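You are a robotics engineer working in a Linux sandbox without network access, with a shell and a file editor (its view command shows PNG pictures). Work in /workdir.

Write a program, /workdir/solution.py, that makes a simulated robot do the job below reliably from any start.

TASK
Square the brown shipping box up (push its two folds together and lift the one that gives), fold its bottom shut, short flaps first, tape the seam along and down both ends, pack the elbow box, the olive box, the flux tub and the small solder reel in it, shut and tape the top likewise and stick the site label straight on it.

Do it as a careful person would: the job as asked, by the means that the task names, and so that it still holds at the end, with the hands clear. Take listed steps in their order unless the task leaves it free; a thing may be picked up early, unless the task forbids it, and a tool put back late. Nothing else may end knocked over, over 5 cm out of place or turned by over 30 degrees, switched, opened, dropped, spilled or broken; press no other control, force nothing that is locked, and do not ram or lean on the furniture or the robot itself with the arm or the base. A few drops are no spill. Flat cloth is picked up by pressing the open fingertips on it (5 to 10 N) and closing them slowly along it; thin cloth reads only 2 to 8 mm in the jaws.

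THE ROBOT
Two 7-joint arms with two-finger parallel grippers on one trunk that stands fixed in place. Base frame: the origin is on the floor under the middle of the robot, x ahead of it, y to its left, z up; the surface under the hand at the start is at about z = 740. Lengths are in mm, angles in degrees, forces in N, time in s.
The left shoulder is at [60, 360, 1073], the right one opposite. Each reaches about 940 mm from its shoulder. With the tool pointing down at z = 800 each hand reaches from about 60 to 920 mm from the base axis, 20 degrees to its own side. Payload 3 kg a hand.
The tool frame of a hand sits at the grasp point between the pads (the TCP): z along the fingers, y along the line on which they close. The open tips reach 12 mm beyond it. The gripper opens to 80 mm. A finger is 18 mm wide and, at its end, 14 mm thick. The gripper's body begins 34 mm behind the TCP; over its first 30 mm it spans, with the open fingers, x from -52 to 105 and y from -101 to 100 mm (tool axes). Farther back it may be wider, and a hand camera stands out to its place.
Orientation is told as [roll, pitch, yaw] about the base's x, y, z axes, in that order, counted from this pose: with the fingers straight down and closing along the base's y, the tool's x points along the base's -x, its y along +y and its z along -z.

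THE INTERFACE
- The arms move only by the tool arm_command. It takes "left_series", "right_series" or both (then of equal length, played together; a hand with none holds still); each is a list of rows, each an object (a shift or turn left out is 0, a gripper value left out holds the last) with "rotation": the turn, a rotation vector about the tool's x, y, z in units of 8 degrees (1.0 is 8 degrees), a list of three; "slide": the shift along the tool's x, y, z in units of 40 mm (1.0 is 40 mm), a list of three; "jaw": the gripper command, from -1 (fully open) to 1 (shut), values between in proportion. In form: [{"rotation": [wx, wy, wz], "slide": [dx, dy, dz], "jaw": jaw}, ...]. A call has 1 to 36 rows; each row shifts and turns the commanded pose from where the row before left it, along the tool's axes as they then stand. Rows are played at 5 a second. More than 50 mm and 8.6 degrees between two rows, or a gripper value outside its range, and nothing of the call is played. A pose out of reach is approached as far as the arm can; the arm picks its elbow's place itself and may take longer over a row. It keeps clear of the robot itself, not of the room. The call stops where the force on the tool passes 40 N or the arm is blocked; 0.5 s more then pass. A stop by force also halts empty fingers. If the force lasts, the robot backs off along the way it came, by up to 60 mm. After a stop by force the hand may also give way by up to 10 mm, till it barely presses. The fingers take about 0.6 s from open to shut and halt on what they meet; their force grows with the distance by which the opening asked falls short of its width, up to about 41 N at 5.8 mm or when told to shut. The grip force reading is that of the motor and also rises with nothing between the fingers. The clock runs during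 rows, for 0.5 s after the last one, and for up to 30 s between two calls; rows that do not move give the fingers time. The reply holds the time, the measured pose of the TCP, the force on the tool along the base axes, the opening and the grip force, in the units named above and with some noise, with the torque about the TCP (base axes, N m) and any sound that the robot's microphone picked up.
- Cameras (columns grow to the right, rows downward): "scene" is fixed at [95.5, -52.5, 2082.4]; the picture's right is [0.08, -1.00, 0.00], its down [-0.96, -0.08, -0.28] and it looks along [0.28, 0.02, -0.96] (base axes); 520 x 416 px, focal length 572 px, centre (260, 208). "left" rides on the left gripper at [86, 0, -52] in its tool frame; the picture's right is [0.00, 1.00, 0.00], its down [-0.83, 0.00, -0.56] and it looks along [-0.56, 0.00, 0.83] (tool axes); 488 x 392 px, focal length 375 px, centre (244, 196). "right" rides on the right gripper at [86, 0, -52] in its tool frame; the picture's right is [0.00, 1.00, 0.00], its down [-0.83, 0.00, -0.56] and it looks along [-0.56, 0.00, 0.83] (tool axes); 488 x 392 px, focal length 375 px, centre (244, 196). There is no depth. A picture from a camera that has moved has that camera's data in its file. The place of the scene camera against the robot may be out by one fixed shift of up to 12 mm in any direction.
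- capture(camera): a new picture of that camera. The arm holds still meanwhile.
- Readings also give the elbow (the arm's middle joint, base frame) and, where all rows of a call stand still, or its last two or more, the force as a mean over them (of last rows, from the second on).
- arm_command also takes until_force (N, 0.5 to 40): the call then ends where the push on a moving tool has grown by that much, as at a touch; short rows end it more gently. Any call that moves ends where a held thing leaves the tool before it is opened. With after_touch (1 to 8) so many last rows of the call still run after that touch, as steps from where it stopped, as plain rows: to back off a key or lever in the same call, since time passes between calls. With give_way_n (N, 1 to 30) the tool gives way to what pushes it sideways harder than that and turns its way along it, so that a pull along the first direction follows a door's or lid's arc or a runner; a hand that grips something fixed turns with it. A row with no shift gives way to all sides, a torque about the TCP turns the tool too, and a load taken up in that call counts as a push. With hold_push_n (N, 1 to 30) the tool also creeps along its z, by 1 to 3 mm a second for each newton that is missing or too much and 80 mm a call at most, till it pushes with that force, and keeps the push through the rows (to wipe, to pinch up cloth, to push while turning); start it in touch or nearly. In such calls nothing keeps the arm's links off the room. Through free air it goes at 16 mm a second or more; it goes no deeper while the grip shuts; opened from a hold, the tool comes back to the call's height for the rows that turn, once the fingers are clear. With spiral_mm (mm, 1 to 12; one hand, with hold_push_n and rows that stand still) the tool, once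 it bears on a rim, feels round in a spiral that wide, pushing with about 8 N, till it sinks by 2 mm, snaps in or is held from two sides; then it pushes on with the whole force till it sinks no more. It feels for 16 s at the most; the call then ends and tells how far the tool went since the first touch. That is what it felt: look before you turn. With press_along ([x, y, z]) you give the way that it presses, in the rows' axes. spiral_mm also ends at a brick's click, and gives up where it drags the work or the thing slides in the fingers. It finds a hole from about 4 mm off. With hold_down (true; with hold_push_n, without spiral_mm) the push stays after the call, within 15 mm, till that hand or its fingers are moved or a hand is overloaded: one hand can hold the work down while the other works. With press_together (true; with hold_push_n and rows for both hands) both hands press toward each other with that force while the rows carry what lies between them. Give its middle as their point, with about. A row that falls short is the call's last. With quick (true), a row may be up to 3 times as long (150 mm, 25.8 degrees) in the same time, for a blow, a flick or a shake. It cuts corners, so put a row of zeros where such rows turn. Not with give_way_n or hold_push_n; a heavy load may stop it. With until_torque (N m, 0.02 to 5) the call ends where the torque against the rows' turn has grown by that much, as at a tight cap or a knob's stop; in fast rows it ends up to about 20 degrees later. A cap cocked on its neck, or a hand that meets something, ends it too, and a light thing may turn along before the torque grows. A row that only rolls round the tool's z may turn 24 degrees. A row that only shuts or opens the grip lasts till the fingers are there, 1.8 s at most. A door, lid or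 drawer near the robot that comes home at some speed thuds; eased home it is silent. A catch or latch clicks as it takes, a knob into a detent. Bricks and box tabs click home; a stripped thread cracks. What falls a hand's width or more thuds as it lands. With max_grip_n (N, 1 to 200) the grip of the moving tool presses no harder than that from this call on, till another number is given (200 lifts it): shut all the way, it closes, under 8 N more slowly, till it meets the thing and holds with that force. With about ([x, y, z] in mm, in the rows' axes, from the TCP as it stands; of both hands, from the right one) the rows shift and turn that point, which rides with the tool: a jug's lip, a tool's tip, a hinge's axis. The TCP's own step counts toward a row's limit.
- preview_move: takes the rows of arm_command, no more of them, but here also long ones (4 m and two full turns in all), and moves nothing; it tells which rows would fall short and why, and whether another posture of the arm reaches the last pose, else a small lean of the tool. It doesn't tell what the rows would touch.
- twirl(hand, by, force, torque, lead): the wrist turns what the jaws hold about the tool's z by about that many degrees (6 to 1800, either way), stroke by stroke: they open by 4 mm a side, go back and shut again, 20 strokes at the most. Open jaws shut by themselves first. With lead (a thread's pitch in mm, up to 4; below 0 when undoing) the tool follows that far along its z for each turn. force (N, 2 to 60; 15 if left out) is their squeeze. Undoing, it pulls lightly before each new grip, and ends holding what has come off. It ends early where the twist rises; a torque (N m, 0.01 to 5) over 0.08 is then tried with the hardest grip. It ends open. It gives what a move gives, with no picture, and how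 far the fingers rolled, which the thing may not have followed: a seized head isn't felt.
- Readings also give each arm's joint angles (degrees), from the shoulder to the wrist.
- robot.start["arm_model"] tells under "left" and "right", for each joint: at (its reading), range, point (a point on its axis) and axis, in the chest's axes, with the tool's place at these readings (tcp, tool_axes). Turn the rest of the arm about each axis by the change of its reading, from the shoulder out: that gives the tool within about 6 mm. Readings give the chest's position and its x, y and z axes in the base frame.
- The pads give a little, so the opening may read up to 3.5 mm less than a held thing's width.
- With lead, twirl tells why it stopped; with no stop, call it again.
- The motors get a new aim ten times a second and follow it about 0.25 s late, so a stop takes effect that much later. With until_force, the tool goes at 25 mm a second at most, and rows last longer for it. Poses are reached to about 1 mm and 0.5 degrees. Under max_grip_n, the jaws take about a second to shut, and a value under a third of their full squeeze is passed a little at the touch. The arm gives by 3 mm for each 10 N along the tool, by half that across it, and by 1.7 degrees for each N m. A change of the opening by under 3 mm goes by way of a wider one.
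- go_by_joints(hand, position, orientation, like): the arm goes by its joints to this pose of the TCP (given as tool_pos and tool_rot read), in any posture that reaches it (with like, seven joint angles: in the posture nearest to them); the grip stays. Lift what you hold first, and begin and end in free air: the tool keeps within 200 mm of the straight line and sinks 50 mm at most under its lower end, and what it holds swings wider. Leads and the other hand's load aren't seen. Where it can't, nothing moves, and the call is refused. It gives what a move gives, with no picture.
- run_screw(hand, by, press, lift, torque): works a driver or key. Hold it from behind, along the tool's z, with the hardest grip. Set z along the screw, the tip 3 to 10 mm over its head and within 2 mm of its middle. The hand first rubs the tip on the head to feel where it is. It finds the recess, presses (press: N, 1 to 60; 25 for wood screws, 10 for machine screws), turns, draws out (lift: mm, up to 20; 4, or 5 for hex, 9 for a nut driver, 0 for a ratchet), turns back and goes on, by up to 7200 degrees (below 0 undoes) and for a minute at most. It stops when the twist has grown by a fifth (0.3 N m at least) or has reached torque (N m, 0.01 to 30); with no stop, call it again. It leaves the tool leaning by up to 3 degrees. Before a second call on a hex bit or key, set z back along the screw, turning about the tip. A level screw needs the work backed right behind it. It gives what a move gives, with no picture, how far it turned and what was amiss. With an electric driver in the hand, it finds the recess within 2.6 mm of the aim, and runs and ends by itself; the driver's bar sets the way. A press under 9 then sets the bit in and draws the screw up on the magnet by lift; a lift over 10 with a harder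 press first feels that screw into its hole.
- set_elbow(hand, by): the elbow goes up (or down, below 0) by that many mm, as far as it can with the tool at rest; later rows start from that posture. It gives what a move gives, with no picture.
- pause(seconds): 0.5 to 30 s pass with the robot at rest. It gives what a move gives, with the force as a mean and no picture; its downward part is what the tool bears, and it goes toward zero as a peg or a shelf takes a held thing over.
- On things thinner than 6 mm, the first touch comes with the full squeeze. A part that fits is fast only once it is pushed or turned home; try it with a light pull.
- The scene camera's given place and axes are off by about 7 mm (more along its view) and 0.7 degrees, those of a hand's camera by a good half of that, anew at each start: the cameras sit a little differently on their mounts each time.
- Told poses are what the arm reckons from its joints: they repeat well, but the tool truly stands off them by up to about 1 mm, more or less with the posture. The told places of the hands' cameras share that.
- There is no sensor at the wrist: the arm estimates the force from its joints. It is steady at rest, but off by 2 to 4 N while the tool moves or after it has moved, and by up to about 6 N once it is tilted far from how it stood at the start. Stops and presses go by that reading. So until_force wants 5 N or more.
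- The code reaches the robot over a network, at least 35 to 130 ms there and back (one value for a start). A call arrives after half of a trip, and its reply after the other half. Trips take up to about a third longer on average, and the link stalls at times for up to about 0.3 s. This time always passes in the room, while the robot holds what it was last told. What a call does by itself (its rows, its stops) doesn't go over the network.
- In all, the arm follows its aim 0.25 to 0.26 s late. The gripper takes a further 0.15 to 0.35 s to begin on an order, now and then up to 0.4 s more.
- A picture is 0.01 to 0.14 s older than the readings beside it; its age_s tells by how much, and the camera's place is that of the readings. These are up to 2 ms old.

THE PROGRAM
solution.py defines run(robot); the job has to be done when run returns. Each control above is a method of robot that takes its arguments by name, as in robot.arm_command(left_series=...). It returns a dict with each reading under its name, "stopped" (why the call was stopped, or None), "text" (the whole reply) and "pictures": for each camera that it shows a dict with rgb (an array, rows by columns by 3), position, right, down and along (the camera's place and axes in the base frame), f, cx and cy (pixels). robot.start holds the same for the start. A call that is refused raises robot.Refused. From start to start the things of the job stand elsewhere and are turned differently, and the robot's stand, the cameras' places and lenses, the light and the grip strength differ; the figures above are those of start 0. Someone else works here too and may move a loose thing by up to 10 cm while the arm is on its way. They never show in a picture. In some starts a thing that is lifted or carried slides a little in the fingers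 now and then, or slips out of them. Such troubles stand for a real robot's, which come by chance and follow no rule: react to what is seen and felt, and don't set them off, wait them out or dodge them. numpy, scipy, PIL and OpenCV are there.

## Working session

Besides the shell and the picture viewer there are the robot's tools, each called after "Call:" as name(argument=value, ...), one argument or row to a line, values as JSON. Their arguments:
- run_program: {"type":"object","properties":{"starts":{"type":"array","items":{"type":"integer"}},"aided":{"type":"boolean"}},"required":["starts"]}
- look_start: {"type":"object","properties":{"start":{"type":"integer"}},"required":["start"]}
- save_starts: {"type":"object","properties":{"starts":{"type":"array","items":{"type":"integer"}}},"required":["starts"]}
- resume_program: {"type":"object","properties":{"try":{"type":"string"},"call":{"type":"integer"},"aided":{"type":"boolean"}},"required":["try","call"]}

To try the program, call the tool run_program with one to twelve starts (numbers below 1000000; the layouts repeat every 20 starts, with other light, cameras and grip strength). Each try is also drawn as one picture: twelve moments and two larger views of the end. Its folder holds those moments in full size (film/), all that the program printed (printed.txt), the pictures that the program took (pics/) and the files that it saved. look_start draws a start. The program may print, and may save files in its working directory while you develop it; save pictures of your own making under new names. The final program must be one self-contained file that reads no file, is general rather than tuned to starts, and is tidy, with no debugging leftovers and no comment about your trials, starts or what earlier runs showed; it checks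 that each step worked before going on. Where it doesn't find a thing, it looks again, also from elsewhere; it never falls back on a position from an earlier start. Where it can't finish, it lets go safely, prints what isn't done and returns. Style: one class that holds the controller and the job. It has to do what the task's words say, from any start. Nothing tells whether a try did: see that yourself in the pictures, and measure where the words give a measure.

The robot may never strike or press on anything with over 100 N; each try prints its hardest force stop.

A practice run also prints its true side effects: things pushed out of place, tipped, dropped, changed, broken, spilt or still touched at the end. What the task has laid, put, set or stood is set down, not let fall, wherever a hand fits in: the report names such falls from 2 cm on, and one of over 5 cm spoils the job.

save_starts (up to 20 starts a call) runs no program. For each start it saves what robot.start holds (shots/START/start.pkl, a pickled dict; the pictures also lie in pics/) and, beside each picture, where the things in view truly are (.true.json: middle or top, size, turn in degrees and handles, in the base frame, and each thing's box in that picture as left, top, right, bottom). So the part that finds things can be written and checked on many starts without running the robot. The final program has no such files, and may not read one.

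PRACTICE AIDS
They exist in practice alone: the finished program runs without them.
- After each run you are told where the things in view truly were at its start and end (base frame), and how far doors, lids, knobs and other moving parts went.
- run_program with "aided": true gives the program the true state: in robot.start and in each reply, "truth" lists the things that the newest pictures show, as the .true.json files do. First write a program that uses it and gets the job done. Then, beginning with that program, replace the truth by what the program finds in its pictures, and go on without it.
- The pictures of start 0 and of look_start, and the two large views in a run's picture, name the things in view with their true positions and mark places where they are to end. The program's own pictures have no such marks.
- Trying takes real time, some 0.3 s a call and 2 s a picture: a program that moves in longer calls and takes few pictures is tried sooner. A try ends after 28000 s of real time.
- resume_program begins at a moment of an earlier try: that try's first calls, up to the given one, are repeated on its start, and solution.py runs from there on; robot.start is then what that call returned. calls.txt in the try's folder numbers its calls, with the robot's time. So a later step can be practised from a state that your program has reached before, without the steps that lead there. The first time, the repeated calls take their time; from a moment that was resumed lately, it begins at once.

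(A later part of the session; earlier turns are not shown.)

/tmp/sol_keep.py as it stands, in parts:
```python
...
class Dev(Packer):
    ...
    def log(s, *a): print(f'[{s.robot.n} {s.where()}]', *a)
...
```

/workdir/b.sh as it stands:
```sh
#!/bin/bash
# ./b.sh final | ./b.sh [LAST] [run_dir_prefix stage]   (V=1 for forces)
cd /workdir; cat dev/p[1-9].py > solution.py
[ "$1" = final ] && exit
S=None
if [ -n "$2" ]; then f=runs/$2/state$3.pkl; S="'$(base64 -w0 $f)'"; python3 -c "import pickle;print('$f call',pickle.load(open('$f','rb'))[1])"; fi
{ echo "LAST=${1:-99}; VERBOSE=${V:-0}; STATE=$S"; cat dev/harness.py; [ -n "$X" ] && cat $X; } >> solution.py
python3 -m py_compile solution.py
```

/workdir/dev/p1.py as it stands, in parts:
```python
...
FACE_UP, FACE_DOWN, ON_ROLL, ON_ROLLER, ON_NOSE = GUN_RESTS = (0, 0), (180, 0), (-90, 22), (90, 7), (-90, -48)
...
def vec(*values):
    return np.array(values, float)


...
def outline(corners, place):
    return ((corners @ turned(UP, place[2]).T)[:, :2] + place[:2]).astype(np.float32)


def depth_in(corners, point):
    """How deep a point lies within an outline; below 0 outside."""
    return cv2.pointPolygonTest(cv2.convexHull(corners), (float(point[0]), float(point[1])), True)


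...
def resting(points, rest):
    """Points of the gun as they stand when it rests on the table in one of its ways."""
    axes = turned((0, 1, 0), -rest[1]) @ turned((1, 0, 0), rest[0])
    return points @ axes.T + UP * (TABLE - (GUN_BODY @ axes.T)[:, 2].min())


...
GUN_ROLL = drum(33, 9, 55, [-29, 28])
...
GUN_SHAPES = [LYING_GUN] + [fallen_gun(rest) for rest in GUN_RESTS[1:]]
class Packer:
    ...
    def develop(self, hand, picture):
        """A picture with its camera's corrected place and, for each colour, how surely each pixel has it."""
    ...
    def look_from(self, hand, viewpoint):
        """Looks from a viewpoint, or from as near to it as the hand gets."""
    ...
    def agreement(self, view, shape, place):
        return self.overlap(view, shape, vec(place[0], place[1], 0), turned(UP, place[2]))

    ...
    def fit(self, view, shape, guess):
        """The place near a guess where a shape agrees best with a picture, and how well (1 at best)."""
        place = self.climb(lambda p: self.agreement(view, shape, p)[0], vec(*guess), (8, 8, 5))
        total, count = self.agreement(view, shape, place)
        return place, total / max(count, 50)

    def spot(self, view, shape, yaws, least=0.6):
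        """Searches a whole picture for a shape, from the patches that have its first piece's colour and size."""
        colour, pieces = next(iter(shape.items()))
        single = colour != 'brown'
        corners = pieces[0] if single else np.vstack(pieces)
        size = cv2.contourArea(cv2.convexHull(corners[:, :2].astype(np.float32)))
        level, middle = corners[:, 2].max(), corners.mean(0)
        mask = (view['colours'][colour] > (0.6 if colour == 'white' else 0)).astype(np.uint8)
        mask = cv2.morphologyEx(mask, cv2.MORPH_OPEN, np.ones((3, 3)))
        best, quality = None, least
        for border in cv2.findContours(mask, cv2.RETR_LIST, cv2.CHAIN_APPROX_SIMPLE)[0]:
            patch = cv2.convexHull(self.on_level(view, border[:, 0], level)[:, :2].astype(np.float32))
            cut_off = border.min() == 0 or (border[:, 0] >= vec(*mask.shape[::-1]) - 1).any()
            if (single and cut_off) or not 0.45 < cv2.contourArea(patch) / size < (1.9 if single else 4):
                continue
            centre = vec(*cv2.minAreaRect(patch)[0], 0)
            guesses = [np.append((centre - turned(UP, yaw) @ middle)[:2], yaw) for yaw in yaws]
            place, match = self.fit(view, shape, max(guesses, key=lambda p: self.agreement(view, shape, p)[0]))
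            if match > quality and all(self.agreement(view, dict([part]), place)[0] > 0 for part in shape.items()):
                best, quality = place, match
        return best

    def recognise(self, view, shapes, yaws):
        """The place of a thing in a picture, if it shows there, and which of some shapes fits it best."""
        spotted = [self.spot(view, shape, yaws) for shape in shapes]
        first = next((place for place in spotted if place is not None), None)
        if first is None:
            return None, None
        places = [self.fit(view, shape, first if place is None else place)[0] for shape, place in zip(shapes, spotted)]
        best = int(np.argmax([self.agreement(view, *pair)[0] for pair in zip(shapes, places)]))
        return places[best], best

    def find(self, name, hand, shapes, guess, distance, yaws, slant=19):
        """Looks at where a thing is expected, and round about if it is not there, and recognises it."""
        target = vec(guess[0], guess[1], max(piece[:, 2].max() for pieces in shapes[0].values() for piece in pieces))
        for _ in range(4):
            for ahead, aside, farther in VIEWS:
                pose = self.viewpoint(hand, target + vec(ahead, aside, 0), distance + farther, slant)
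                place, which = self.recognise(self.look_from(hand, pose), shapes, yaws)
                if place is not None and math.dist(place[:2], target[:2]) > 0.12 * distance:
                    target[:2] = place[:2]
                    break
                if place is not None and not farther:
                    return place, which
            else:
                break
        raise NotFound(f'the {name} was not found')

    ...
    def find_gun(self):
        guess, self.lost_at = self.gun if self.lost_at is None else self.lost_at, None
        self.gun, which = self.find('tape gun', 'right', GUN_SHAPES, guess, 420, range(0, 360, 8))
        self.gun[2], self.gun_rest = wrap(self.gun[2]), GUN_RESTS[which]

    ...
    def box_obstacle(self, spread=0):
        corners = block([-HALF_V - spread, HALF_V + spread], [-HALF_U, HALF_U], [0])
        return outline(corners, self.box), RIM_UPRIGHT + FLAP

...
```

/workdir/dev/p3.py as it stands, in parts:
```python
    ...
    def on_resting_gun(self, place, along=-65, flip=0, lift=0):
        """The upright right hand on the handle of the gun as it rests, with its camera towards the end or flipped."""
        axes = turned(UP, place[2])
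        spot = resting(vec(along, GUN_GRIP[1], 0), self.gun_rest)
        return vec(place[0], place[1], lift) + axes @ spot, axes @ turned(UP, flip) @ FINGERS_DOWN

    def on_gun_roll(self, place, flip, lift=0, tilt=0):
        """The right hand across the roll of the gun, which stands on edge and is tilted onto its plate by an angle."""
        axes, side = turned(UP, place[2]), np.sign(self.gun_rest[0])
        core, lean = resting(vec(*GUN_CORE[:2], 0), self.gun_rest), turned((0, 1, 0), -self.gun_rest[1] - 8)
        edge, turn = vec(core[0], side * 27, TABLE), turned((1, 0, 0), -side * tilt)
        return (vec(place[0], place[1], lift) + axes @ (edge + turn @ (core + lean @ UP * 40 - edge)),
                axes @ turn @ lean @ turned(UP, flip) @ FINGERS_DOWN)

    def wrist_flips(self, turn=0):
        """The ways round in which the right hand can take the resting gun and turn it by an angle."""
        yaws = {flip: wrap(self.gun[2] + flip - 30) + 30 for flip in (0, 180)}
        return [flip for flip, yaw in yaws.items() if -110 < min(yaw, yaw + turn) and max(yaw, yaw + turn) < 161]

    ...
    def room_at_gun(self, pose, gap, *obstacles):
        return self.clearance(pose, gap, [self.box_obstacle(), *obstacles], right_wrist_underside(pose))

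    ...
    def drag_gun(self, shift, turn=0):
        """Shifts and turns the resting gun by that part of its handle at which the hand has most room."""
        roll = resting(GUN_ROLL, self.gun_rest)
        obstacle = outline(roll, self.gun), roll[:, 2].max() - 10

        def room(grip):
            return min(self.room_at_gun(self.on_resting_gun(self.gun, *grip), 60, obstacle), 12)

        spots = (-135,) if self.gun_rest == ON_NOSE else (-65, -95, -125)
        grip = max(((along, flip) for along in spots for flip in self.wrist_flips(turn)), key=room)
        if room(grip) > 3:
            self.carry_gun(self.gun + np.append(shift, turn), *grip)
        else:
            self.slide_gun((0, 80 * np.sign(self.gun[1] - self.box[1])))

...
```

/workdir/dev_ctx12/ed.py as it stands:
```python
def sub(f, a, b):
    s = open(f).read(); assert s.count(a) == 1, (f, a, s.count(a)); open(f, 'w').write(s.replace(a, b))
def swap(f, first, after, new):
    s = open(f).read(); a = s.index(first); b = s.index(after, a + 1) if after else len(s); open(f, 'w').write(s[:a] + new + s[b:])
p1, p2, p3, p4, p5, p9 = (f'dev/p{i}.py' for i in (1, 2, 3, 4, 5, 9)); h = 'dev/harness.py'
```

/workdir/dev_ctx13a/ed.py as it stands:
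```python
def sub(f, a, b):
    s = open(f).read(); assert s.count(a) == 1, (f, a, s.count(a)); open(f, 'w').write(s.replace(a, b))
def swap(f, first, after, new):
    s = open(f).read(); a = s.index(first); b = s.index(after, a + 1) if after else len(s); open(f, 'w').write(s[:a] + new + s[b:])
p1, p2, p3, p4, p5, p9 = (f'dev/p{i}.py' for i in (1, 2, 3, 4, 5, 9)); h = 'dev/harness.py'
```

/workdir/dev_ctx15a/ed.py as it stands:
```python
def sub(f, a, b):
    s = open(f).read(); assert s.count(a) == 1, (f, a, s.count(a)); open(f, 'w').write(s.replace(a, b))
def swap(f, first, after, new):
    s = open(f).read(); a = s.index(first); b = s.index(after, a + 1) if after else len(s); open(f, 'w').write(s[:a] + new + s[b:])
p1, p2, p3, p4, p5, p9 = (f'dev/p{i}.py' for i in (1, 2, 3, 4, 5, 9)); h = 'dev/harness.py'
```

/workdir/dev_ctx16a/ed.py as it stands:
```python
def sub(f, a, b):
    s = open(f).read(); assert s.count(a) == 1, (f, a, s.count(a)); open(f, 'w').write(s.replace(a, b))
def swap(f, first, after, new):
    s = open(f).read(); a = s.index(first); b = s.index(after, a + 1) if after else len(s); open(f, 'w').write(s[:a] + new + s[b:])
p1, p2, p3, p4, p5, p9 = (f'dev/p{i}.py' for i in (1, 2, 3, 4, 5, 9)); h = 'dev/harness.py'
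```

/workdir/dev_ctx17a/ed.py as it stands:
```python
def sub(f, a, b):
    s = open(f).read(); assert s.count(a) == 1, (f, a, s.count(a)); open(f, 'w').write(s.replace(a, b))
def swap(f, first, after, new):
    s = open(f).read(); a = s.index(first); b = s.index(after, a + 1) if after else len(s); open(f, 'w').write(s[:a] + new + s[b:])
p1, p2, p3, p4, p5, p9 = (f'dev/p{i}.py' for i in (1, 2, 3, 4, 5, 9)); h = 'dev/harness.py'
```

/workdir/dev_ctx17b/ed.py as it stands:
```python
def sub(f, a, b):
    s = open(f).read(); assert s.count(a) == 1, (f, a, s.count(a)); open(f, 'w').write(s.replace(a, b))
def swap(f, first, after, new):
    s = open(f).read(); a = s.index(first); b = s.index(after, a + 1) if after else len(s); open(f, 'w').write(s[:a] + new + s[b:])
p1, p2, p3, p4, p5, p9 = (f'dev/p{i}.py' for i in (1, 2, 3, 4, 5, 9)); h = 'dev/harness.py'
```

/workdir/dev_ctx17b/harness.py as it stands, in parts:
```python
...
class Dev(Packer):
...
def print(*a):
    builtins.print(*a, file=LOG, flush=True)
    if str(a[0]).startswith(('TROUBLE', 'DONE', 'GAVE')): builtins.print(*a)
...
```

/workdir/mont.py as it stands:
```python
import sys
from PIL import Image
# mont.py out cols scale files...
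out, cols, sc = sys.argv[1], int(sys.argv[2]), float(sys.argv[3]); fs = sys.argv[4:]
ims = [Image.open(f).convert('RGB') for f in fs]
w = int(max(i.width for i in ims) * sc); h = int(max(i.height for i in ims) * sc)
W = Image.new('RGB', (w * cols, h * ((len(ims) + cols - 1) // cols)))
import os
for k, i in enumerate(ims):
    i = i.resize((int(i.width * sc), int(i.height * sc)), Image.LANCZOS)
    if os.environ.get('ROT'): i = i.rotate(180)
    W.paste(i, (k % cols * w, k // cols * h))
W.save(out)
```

View /workdir/v/a.png

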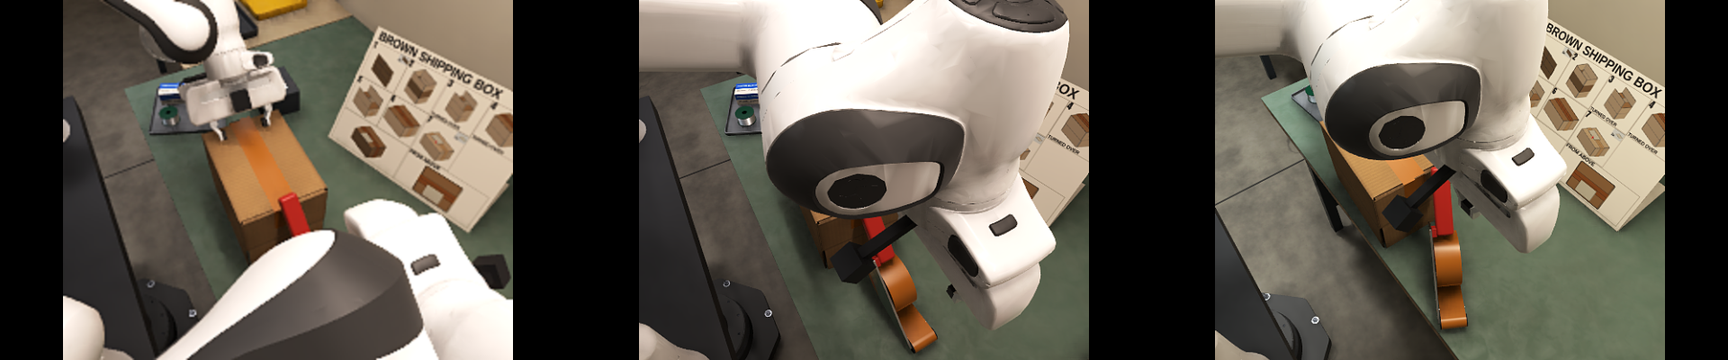

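```bash
cd /workdir && python3 - <<'E'
import glob,re,collections
rows=[]
for f in sorted(glob.glob('runs/1[2-5][0-9]_*/log.txt')):
    run=f.split('/')[1]
    if int(run[:3])<125: continue
    t=open(f).read()
    parts=re.split(r'(?=\[\d+ sight_gun:\d+\] gun reach \d)',t)[1:]
    for p in parts:
        g=float(re.search(r'grip ([\d.]+)',p).group(1)); x=re.search(r'gun reach [\d.]+ \[\s*(\S+)',p).group(1)
        p=p.split('\n== ')[0]
        m=re.search(r'TROUBLE \[\d+\] (.*)',p)
        rows.append((g,run,x,(re.sub(r':\d+','',m.group(1))[:24]+'..'+re.sub(r':\d+','',m.group(1))[-40:]) if m else ''))
print(len(rows))
for lo,hi in ((0,23),(23,25),(25,27),(27,31),(31,36),(36,99)):
    for new in (0,1):
        r=[x for x in rows if lo<=x[0]<hi and (int(x[1][:3])>=154)==new]
        print(lo,hi,'new' if new else 'old',len(r),'slips',sum('slipped' in x[3] or 'what was' in x[3] for x in r),'other',sum(bool(x[3]) and 'what was' not in x[3] for x in r))
for x in sorted(rows):
    if 'what was' in x[3]: print(x[0],x[1],x[2],x[3][24:])
E
```

```text
120
0 23 old 12 slips 1 other 4
0 23 new 2 slips 1 other 1
23 25 old 15 slips 0 other 5
23 25 new 4 slips 3 other 0
25 27 old 14 slips 3 other 1
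25 27 new 2 slips 1 other 0
27 31 old 13 slips 4 other 3
27 31 new 3 slips 0 other 0
31 36 old 8 slips 1 other 0
31 36 new 0 slips 0 other 0
36 99 old 47 slips 8 other 1
36 99 new 0 slips 0 other 0
20.3 155_start241 -20.4 ..of the fingers tape_bottom tape run_tape
20.9 146_start111 -19.5 .._tape end_tape bear_on_wall bear_on_wall
23.9 155_start244 -30.9 .._tape end_tape bear_on_wall bear_on_wall
24.1 155_start244 -27. ..ngers tape_bottom tape run_tape end_tape
24.9 155_start228 -24.2 ..he fingers tape_bottom tape put_gun_back
25.9 152_start233 -17.7 ..of the fingers tape_bottom tape run_tape
26.0 155_start233 -17.7 ..ngers tape_bottom tape run_tape end_tape
26.1 146_start108 -28.7 .. stick_on_wall bear_on_wall bear_on_wall
26.8 146_start104 -18.5 ..ngers tape_bottom tape run_tape end_tape
27.4 146_start102 -22.6 ..ngers tape_bottom tape run_tape end_tape
29.9 125_start174 -24.5 ..ape_bottom tape_bottom tape put_gun_back
30.1 131_start185 -22.7 ..he fingers tape_top tape run_tape travel
30.5 146_start101 -20.8 ..gers tape_bottom tape run_tape tape_seam
31.9 146_start107 -25.5 .. stick_on_wall bear_on_wall bear_on_wall
36.7 146_start103 -23.5 ..ngers tape_bottom tape run_tape end_tape
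38.5 146_start100 -27.4 ..ngers tape_bottom tape run_tape end_tape
39.7 146_start109 -20.8 ..ngers tape_bottom tape run_tape end_tape
39.8 143_start208 -23.6 ..of the fingers tape_bottom tape run_tape
40.2 143_start210 -22.5 ..ngers tape_bottom tape run_tape end_tape
41.6 146_start112 -22. ..of the fingers tape_bottom tape run_tape
41.7 146_start105 -21.7 ..ers tape_bottom tape put_gun_back travel
43.6 146_start106 -25.1 ..gers tape_bottom tape run_tape tape_seam
```

```bash
cd /workdir && sed -n '/TROUBLE \[132\]/,$p' runs/155_start233/log.txt | grep -E "found|TROUBLE" | cut -c1-150; ls runs/155_start233/pics | grep png | tail -8; python3 mont.py v/a.png 4 0.8 $(ls runs/155_start233/pics/*_right.png | tail -4); grep -h "found tape gun" runs/146_*/log.txt | awk '{print $NF}' | sort | uniq -c; cat dev/xdrop.py
```

```text
TROUBLE [132] what was held slipped out of the fingers tape_bottom:1430 tape:1423 run_tape:1353 end_tape:1325
[145] found box [ 489.7 -158.4   -4.3] 1
[153] found tape gun [ 510.8 -257.9   60.3] 4
TROUBLE [153] the tape gun lies on the box tape_bottom:1430 tape:1416 recover_gun:1083
109_right.png
119_right.png
131_right.png
178_right.png
180_right.png
182_right.png
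184_right.png
186_right.png
     72 0
      3 1
      1 3
      7 4
_init = Dev.__init__
def init(s, robot):
    _init(s, robot); real = robot.r
    seed = int(abs(sum(robot.start['right_tool_pos']) * 10 + sum(robot.start['left_joint angles']) * 10) + robot.start['pictures']['right']['f'] * 100) + SALT
    s.drop = [int(np.random.RandomState(seed).randint(5, 215))]
    def arm_command(**kw):
        robot.n += 1
        rows = kw.get('right_series')
        if s.drop and rows and s.release is not None and s.roller_in_tool is not None and 'slide' in rows[0] and s.holds_gun() and 'until_force' not in kw:
            if s.drop[0] < len(rows):
                k = s.drop.pop(); kw['right_series'] = rows[:k] + [dict(rows[k], jaw=0.1), {}, {}, {}, {}]; kw.pop('quick', None)
                real.arm_command(**kw); robot.n += 1
                r = real.arm_command(right_series=[{'jaw': 1}, {}, {}, {}])
                print('DONE drop', robot.n, s.where(), [f.name for f in traceback.extract_stack()][-6:-3], r['right_tool_pos'])
                return dict(r, stopped='stopped (right hand): the held thing left the tool')
            s.drop[0] -= len(rows)
        return real.arm_command(**kw)
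    robot.arm_command = arm_command
Dev.__init__ = init
SALT = 1
```

View /workdir/v/a.png

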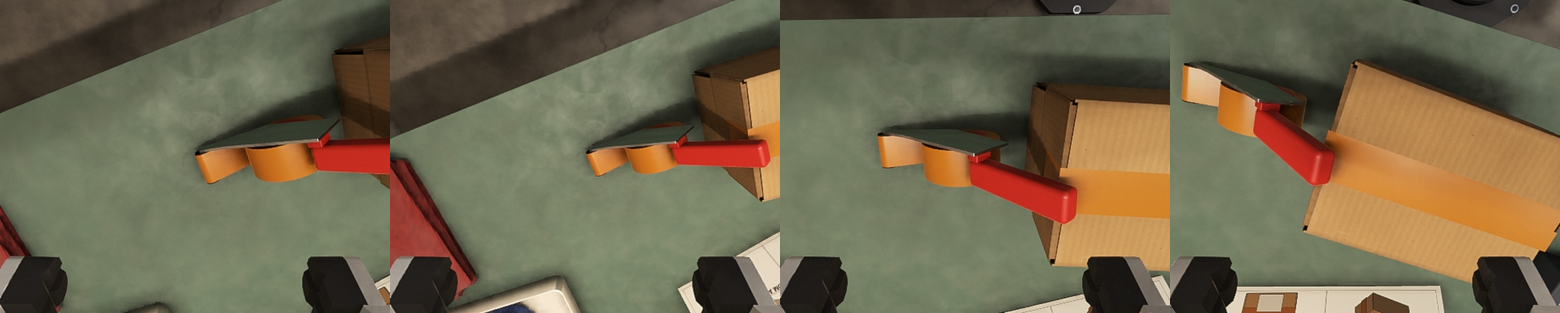

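```bash
cd /workdir && cat > dev/g30.py <<'E'
import sys,json,pickle,glob,numpy as np,cv2,importlib.util
from PIL import Image
src=''.join(open(f).read() for f in sorted(glob.glob('/workdir/dev/p[1-9].py'))); exec(src)
np.set_printoptions(suppress=True,precision=1)
def packer(run,stage=4):
    s=Packer.__new__(Packer); s.__dict__.update(pickle.load(open(f'{run}/state{stage}.pkl','rb'))[2]); return s
def load(s,f):
    c=json.load(open(f[:-3]+'json')); c=c.get('camera',c); c['rgb']=np.array(Image.open(f).convert('RGB'))
    for k,a in (('f','focal'),): c.setdefault(k,c.get(a))
    return s.develop('right',c)
if __name__=='__main__':
    run='runs/155_start233'; s=packer(run)
    for f in sorted(glob.glob(run+'/pics/*_right.png'))[-4:]:
        v=load(s,f); print(f,v['position'])
        for i,sh in enumerate(GUN_SHAPES):
            p=s.spot(v,sh,range(0,360,8))
            if p is not None: print('  spot',i,p,np.array(s.agreement(v,sh,p)))
        p,m=s.fit(v,GUN_SHAPES[4],(486,-364,-89)); print('  true',p,m,np.array(s.agreement(v,GUN_SHAPES[4],p)),{k:np.array(s.agreement(v,{k:x},p)).round() for k,x in GUN_SHAPES[4].items()})
E
python3 dev/g30.py; python3 - <<'E'
exec(open('/workdir/dev/g30.py').read().split("if __name__")[0])
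print(resting(np.array([[-153,-17.5,0],[-135,-17.5,0],[0,0,0],[33,9,0],[141,-50,0]]),ON_NOSE))
E
```

```text
runs/155_start233/pics/180_right.png [ 328.  -457.7 1190.8]
  true [ 488.3 -365.7  -86.8] 0.7279314776400061 [6383.2 8769. ] {'red': array([2906., 3296.]), 'tape': array([2492., 4449.]), 'not red': array([ 986., 1024.])}
runs/155_start233/pics/182_right.png [ 290.1 -444.  1305.6]
  spot 4 [ 489.3 -367.   272.7] [5284.9 7181. ]
  true [ 489.3 -367.   -87.3] 0.7385904537005267 [5288.3 7160. ] {'red': array([2927., 3523.]), 'tape': array([1283., 2529.]), 'not red': array([1079., 1108.])}
runs/155_start233/pics/184_right.png [ 350.5 -361.8 1192.3]
  spot 4 [ 514.8 -232.4   66.4] [4694. 7125.]
  true [ 488.2 -366.1  -87.4] 0.6676620934279616 [ 7493.2 11223. ] {'red': array([4776., 5617.]), 'tape': array([1145., 3967.]), 'not red': array([1572., 1639.])}
runs/155_start233/pics/186_right.png [ 379.7 -267.3 1192.7]
  spot 4 [ 510.8 -257.9   60.3] [ 6402.8 10514. ]
  true [ 486.6 -368.1  -88. ] 0.5078021396553779 [ 5357.3 10550. ] {'red': array([4478., 4996.]), 'tape': array([-252., 4282.]), 'not red': array([1131., 1272.])}
[[-89.4  -0.  950.9]
 [-77.3  -0.  937.5]
 [  0.    0.  825.5]
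 [ 15.4   0.  794.9]
 [131.5  -0.  754.1]]
```

```bash
cd /workdir && python3 - <<'E'
exec(open('dev/ed.py').read())
import glob
for f in sorted(glob.glob('dev/p[1-9].py')):
    t=open(f).read()
    if 'def spot(' in t:
        sub(f,'''    def spot(self, view, shape, yaws, least=0.6):
        """Searches a whole picture for a shape, from the patches that have its first piece's colour and size."""
''','''    def spot(self, view, shape, yaws, barred=None):
        """Searches a picture for a shape, from the patches that have its first piece's colour and size.

        An outline can be barred, within which the thing's middle cannot lie.
        """
''')
        sub(f,'best, quality = None, least','best, quality = None, 0.6')
        sub(f,'''for yaw in yaws]
            place, match =''','''for yaw in yaws]
            guesses = [guess for guess in guesses if barred is None or depth_in(barred, guess) < 0]
            if not guesses:
                continue
            place, match =''')
        sub(f,'def recognise(self, view, shapes, yaws):','def recognise(self, view, shapes, yaws, barred):')
        sub(f,'self.spot(view, shape, yaws) for shape in shapes]','self.spot(view, shape, yaws, barred) for shape in shapes]')
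        sub(f,'distance, yaws, slant=19):','distance, yaws, slant=19, barred=None):')
        sub(f,'self.look_from(hand, pose), shapes, yaws)','self.look_from(hand, pose), shapes, yaws, barred)')
        sub(f,"GUN_SHAPES, guess, 420, range(0, 360, 8))","GUN_SHAPES, guess, 420, range(0, 360, 8),\n                                    barred=self.box_obstacle()[0])")
    if 'spots = (-135,)' in t:
        sub(f,'spots = (-135,) if','spots = (-135, -145) if')
E
grep -n "least" dev/p*.py; tail -22 runs/155_start233/calls.txt | tr '\n' ';'; tail -12 runs/155_start241/calls.txt | tr '\n' ';'; grep "STOP.*held" runs/155_start233/log.txt runs/155_start241/log.txt | cut -c100-260
cat >> dev/g30.py <<'E'
    s.box=vec(489.7,-158.4,-4.3)
    for f in sorted(glob.glob(run+'/pics/*_right.png'))[-4:]: print(s.recognise(load(s,f),GUN_SHAPES,range(0,360,8),s.box_obstacle()[0]))
    s.gun=vec(488.2,-366.1,-87.4); s.gun_rest=ON_NOSE
    roll = resting(GUN_ROLL, s.gun_rest); ob = outline(roll, s.gun), roll[:, 2].max() - 10
    print([(a,fl,round(s.room_at_gun(s.on_resting_gun(s.gun,a,fl),60,ob),1)) for a in (-135,-145) for fl in s.wrist_flips()], s.room_at_gun(s.on_gun_roll(s.gun,0),60))
E
python3 dev/g30.py | tail -5
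```

```text
137 330.4 s arm_command;138 332.1 s arm_command;139 334.1 s arm_command;140 338.7 s arm_command;141 340.4 s go_by_joints;142 346.2 s arm_command;143 347.4 s go_by_joints;144 351.6 s arm_command;145 351.6 s capture;146 355.2 s arm_command;147 355.3 s capture;148 357.5 s arm_command;149 357.6 s capture;150 360.1 s arm_command;151 360.2 s capture;152 362.9 s arm_command;153 362.9 s capture;154 364.1 s arm_command;155 366.3 s arm_command;156 367.1 s go_by_joints;157 369.3 s arm_command;158 370.3 s go_by_joints;182 416.7 s arm_command;183 418.3 s arm_command;184 419.8 s arm_command;185 425.4 s arm_command;186 427.2 s arm_command;187 428.3 s arm_command;188 429.1 s arm_command;189 432.1 s arm_command;190 436.7 s arm_command;191 438.6 s go_by_joints;192 444.4 s arm_command;193 445.6 s go_by_joints;ft the tool; the commanded pose is now the measured one [490.5 -74.6 943.7] [ 456.5 -509.6 1119.6]
ft the tool; the commanded pose is now the measured one [517.8 -74.8 944. ] [ 488.5 -475.9 1218.2]
(None, None)
(array([ 489.3, -367. ,  272.7]), 4)
(array([ 487.7, -367. ,  272.5]), 4)
(None, None)
[(-135, 0, np.float64(-5.0)), (-135, 180, np.float64(-5.0)), (-145, 0, np.float64(2.4)), (-145, 180, np.float64(2.4))] 65.89067983907972
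```

```bash
cd /workdir && sed -i 's/spots = (-135, -145) if/spots = (-135,) if/' dev/p*.py && cat > dev/x.py <<'E'
ATTEMPTS = 2
_tb = Dev.tape_bottom
def tb(s):
    if not hasattr(s, 'once'): s.once = 1; s.lost_at = vec(456.5, -509.6, 1119.6); s.gun_berth = s.gun
    _tb(s)
Dev.tape_bottom = tb
E
V=1 X=dev/x.py ./b.sh 4 155_start233 4
```

```text
runs/155_start233/state4.pkl call 78
```

Call:
resume_program(
  try="155_start233",
  call=143,
)

```text
start 233: the program ran to its end; ended at 412 s after 30 calls; force stops 0; side effects: none; picture: runs/156_start233/film.png
truly, at the start (base frame, mm): elbow box middle [429.0, 324.0, 764.0], turned -24.0 degrees; brown shipping box inside top [469.0, -77.0, 828.0], turned -114.0 degrees; olive box middle [482.0, 203.0, 760.0], turned -24.0 degrees; flux tub middle [521.0, 284.0, 764.0], turned -24.0 degrees; small solder reel middle [388.0, 244.0, 759.0], turned -24.0 degrees; site label middle [649.0, 174.0, 815.0], turned -96.0 degrees; order tray middle [452.0, 265.0, 746.0], turned -24.0 degrees; brown shipping box front top flap middle [595.0, -134.0, 742.0], turned to 0.0 degrees (shut 90.0, open 0.0); brown shipping box left top flap middle [606.0, -100.0, 749.0], turned to 0.0 degrees (shut 90.0, open 0.0); label feeder middle [674.0, 171.0, 777.0], turned -96.0 degrees; brown shipping box back top flap middle [525.0, -289.0, 752.0], turned to 0.0 degrees (shut 90.0, open 0.0); brown shipping box left wall middle [525.0, -63.0, 749.0], turned to 2.0 degrees (shut 90.0, open 0.0); shipping box leaflet middle [893.0, -199.0, 873.0], turned -74.0 degrees; brown shipping box right top flap middle [507.0, -319.0, 745.0], turned to -0.0 degrees (shut 90.0, open 0.0); brown shipping box back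 wall middle [440.0, -250.0, 752.0], turned to 178.0 degrees (shut 90.0, open 0.0); brown shipping box right wall middle [425.0, -282.0, 745.0], turned to 2.0 degrees (shut 90.0, open 0.0)
truly, at the end (base frame, mm): brown shipping box middle [401.0, -154.0, 876.0], turned -94.0 degrees; elbow box middle [429.0, 324.0, 764.0], turned -24.0 degrees; brown shipping box inside top [488.0, -160.0, 921.0], turned -94.0 degrees; small solder reel middle [388.0, 244.0, 759.0], turned -24.0 degrees; brown shipping box right bottom flap middle [481.0, -236.0, 923.0], turned to 90.4 degrees (shut 90.0, open 0.0); brown shipping box right wall middle [480.0, -280.0, 876.0], turned to 91.3 degrees (shut 90.0, open 0.0); red tape gun middle [490.0, -502.0, 769.0], turned -34.0 degrees; order tray middle [452.0, 265.0, 746.0], turned -24.0 degrees; brown shipping box front bottom flap middle [445.0, -157.0, 927.0], turned to 90.3 degrees (shut 90.0, open 0.0); brown shipping box back bottom flap middle [532.0, -159.0, 927.0], turned to 90.2 degrees (shut 90.0, open 0.0); brown shipping box right top flap middle [479.0, -280.0, 787.0], turned to -0.0 degrees (shut 90.0, open 0.0); brown shipping box left wall middle [497.0, -36.0, 876.0], turned to 91.3 degrees (shut 90.0, open 0.0); brown shipping box left bottom flap middle [495.0, -80.0, 923.0], turned to 90.0 degrees (shut 90.0, open 0.0)
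truly, parts that move: brown shipping box front top flap turns from 90 (shut) to 0 (open) degrees: 0 at the start, 0 to 4.2 on the way, 1.3 at the end; brown shipping box left top flap turns from 90 (shut) to 0 (open) degrees: 0 at the start, 0 to 0 on the way, 0 at the end; brown shipping box back top flap turns from 90 (shut) to 0 (open) degrees: 0 at the start, -0.2 to 1.8 on the way, 1.5 at the end; brown shipping box left wall turns from 90 (shut) to 0 (open) degrees: 2 at the start, 2 to 130.8 on the way, 91.3 at the end; brown shipping box right top flap turns from 90 (shut) to 0 (open) degrees: -0 at the start, -0 to -0 on the way, -0 at the end; brown shipping box back wall turns from 90 (shut) to 0 (open) degrees: 178 at the start, 49.2 to 178 on the way, 88.7 at the end; brown shipping box right wall turns from 90 (shut) to 0 (open) degrees: 2 at the start, 2 to 130.8 on the way, 91.3 at the end; brown shipping box right bottom flap turns from 90 (shut) to 0 (open) degrees: -0 at the start, -0 to 149.1 on the way, 90.4 at the end
DONE
```

```bash
cd /workdir; cut -c1-140 runs/156_start233/log.txt | head -30; cat > dev/x.py <<'E'
ATTEMPTS = 2
_tb = Dev.tape_bottom
def tb(s):
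    if not hasattr(s, 'once'): s.once = 1; s.lost_at = vec(488.5, -475.9, 1218.2); s.gun_berth = s.gun
    _tb(s)
Dev.tape_bottom = tb
E
V=1 X=dev/x.py ./b.sh 4 155_start241 4; grep -h "found tape gun" runs/155_start241/log.txt runs/155_start233/log.txt| cut -c1-80
```

```text
== 4 tape its bottom (call 78)
[80] found box [ 489.1 -157.5   -4.2] 1
[86] found tape gun [ 488.3 -366.5  272.8] 4
[97] found tape gun [ 494.2 -502.5  326.1] 0
[99] found box [ 489.7 -157.4   -4.7] 1
[107] found tape gun [ 493.1 -502.9  325.9] 0
DONE
runs/155_start241/state4.pkl call 89
[11] found tape gun [ 599.3 -619.9   23.3] 0
[31] found tape gun [ 599.1 -620.6   23.3] 0
[39] found tape gun [ 599.4 -628.3    5.9] 0
[93] found tape gun [ 600.1 -629.     5.3] 0
[139] found tape gun [ 595.6 -627.4    5.6] 0
[8] found tape gun [ 533.5 -508.9  341.8] 0
[24] found tape gun [ 535.9 -509.8  341.2] 0
[82] found tape gun [ 535.5 -509.3  341.8] 0
[153] found tape gun [ 510.8 -257.9   60.3] 4
```

Call:
resume_program(
  try="155_start241",
  call=193,
)

```text
start 241: the program ran to its end; ended at 672 s after 106 calls; force stops 0; side effects: none; picture: runs/157_start241/film.png
truly, at the start (base frame, mm): brown shipping box middle [571.0, -206.0, 742.0], turned -87.0 degrees; elbow box middle [623.0, 253.0, 764.0], turned -83.0 degrees; brown shipping box inside top [527.0, -209.0, 828.0], turned -87.0 degrees; olive box middle [545.0, 146.0, 760.0], turned -83.0 degrees; flux tub middle [635.0, 154.0, 764.0], turned -83.0 degrees; small solder reel middle [533.0, 248.0, 759.0], turned -83.0 degrees; site label middle [762.0, 26.0, 815.0], turned -84.0 degrees; brown shipping box left wall middle [569.0, -171.0, 749.0], turned to 2.0 degrees (shut 90.0, open 0.0); brown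 shipping box left bottom flap middle [479.0, -176.0, 749.0], turned to 0.0 degrees (shut 90.0, open 0.0); brown shipping box front bottom flap middle [477.0, -212.0, 742.0], turned to 0.0 degrees (shut 90.0, open 0.0); brown shipping box left top flap middle [659.0, -166.0, 749.0], turned to 0.0 degrees (shut 90.0, open 0.0); order tray middle [583.0, 203.0, 746.0], turned -83.0 degrees; brown shipping box front top flap middle [665.0, -201.0, 742.0], turned to 0.0 degrees (shut 90.0, open 0.0); brown shipping box back wall middle [581.0, -376.0, 752.0], turned to 178.0 degrees (shut 90.0, open 0.0); brown shipping box back bottom flap middle [487.0, -381.0, 752.0], turned to 0.0 degrees (shut 90.0, open 0.0); brown shipping box back top flap middle [675.0, -370.0, 752.0], turned to 0.0 degrees (shut 90.0, open 0.0)
truly, at the end (base frame, mm): brown shipping box middle [430.0, -155.0, 876.0], turned -94.0 degrees; brown shipping box inside top [517.0, -161.0, 921.0], turned -94.0 degrees; site label middle [762.0, 26.0, 815.0], turned -84.0 degrees; brown shipping box right bottom flap middle [510.0, -237.0, 923.0], turned to 90.0 degrees (shut 90.0, open 0.0); brown shipping box right wall middle [508.0, -281.0, 876.0], turned to 91.3 degrees (shut 90.0, open 0.0); brown shipping box front bottom flap middle [473.0, -158.0, 927.0], turned to 90.3 degrees (shut 90.0, open 0.0); brown shipping box back bottom flap middle [560.0, -160.0, 927.0], turned to 90.1 degrees (shut 90.0, open 0.0); red tape gun middle [555.0, -629.0, 769.0], turned -27.0 degrees; brown shipping box right top flap middle [508.0, -281.0, 787.0], turned to -0.0 degrees (shut 90.0, open 0.0); order tray middle [583.0, 203.0, 746.0], turned -83.0 degrees; brown shipping box left wall middle [526.0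, -38.0, 876.0], turned to 91.3 degrees (shut 90.0, open 0.0); brown shipping box left bottom flap middle [524.0, -81.0, 923.0], turned to 90.0 degrees (shut 90.0, open 0.0)
truly, parts that move: brown shipping box left wall turns from 90 (shut) to 0 (open) degrees: 2 at the start, 2 to 130.8 on the way, 91.3 at the end; brown shipping box left bottom flap turns from 90 (shut) to 0 (open) degrees: 0 at the start, 0 to 148.4 on the way, 90 at the end; brown shipping box front bottom flap turns from 90 (shut) to 0 (open) degrees: 0 at the start, 0 to 90.3 on the way, 90.3 at the end; brown shipping box left top flap turns from 90 (shut) to 0 (open) degrees: 0 at the start, 0 to 0 on the way, 0 at the end; brown shipping box front top flap turns from 90 (shut) to 0 (open) degrees: 0 at the start, 0 to 3.1 on the way, 1.1 at the end; brown shipping box back wall turns from 90 (shut) to 0 (open) degrees: 178 at the start, 49.2 to 178 on the way, 88.7 at the end; brown shipping box back bottom flap turns from 90 (shut) to 0 (open) degrees: 0 at the start, 0 to 90.3 on the way, 90.1 at the end; brown shipping box back top flap turns from 90 (shut) to 0 (open) degrees: 0 at the start, -0.9 to 1.1 on the way, 0.7 at the end
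DONE
```

```bash
cd /workdir; grep -E "found|TROUBLE|DONE" runs/157_start241/log.txt | cut -c1-100; ./b.sh final; mkdir -p dev_ctx18a && cp dev/p*.py dev_ctx18a/ && cp solution.py dev_ctx18a/solution_final.py; diff dev_ctx17b/solution_final.py solution.py; awk 'length>120' solution.py | wc -l; python3 -m pyflakes solution.py 2>&1 | head; md5sum solution.py
```

```text
[91] found box [ 516.3 -159.5   -3.6] 1
[107] found tape gun [ 503.5 -362.   268.6] 4
[118] found tape gun [ 552.1 -627.9  332.9] 0
[120] found box [ 517.2 -158.2   -4.3] 1
[186] found box [ 516.4 -158.6   -4.4] 0
[194] found tape gun [ 556.1 -628.2  333.1] 0
DONE
24a25
> ELBOW_DROP = 45.0
61c62
< WEAK_GRIP, FEEBLE_GRIP, JAB_SLIDE = 31.0, 25.0, 3.0
---
> WEAK_GRIP, FEEBLE_GRIP, JAB_DEPTH, JAB_SLIDE = 31.0, 25.0, 18.0, 3.0
558,559c559,563
<     def spot(self, view, shape, yaws, least=0.6):
<         """Searches a whole picture for a shape, from the patches that have its first piece's colour and size."""
---
>     def spot(self, view, shape, yaws, barred=None):
>         """Searches a picture for a shape, from the patches that have its first piece's colour and size.
> 
>         An outline can be barred, within which the thing's middle cannot lie.
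>         """
567c571
<         best, quality = None, least
---
>         best, quality = None, 0.6
574a579,581
>             guesses = [guess for guess in guesses if barred is None or depth_in(barred, guess) < 0]
>             if not guesses:
>                 continue
580c587
<     def recognise(self, view, shapes, yaws):
---
>     def recognise(self, view, shapes, yaws, barred):
582c589
<         spotted = [self.spot(view, shape, yaws) for shape in shapes]
---
>         spotted = [self.spot(view, shape, yaws, barred) for shape in shapes]
590c597
<     def find(self, name, hand, shapes, guess, distance, yaws, slant=19):
---
>     def find(self, name, hand, shapes, guess, distance, yaws, slant=19, barred=None):
596c603
<                 place, which = self.recognise(self.look_from(hand, pose), shapes, yaws)
---
>                 place, which = self.recognise(self.look_from(hand, pose), shapes, yaws, barred)
625c632,633
<         self.gun, which = self.find('tape gun', 'right', GUN_SHAPES, guess, 420, range(0, 360, 8))
---
>         self.gun, which = self.find('tape gun', 'right', GUN_SHAPES, guess, 420, range(0, 360, 8),
>                                     barred=self.box_obstacle()[0])
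1227a1236
>         If a jab ends in a stop, the left hand presses on the box anew and the next one starts farther out.
1236,1238c1245
<         if side > 0 and (self.readings['right_finger_force'] < WEAK_GRIP or self.prised() > 2):
<             self.move(right=[shifted(goal, u * out) for out in (18, 18, 18, -18, 0)], pressing=True)
<         else:
---
>         if side < 0 or (self.readings['right_finger_force'] >= WEAK_GRIP and self.prised() <= 2):
1239a1247,1248
>         elif not self.attempt(right=[shifted(goal, u * out) for out in (18, 18, 18, -JAB_DEPTH, 0)], pressing=True):
>             self.move([self.on_left_end(top, -5.5)], [shifted(goal, u * 5)], step=3)
1326c1335,1338
<         """Rolls the tape up the left wall, along the seam and down the right wall, and cuts it there."""
---
>         """Rolls the tape up the left wall, along the seam and down the right wall, and cuts it there.
> 
>         The right elbow is lowered outwards first, since the shoulder would wind up under an upright upper arm.
>         """
1328a1341
>         self.note(self.robot.set_elbow(hand='right', by=-ELBOW_DROP))
2
python3.13: No module named pyflakes
3a305eeeee00c74f217289f4921f5936  solution.py
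```

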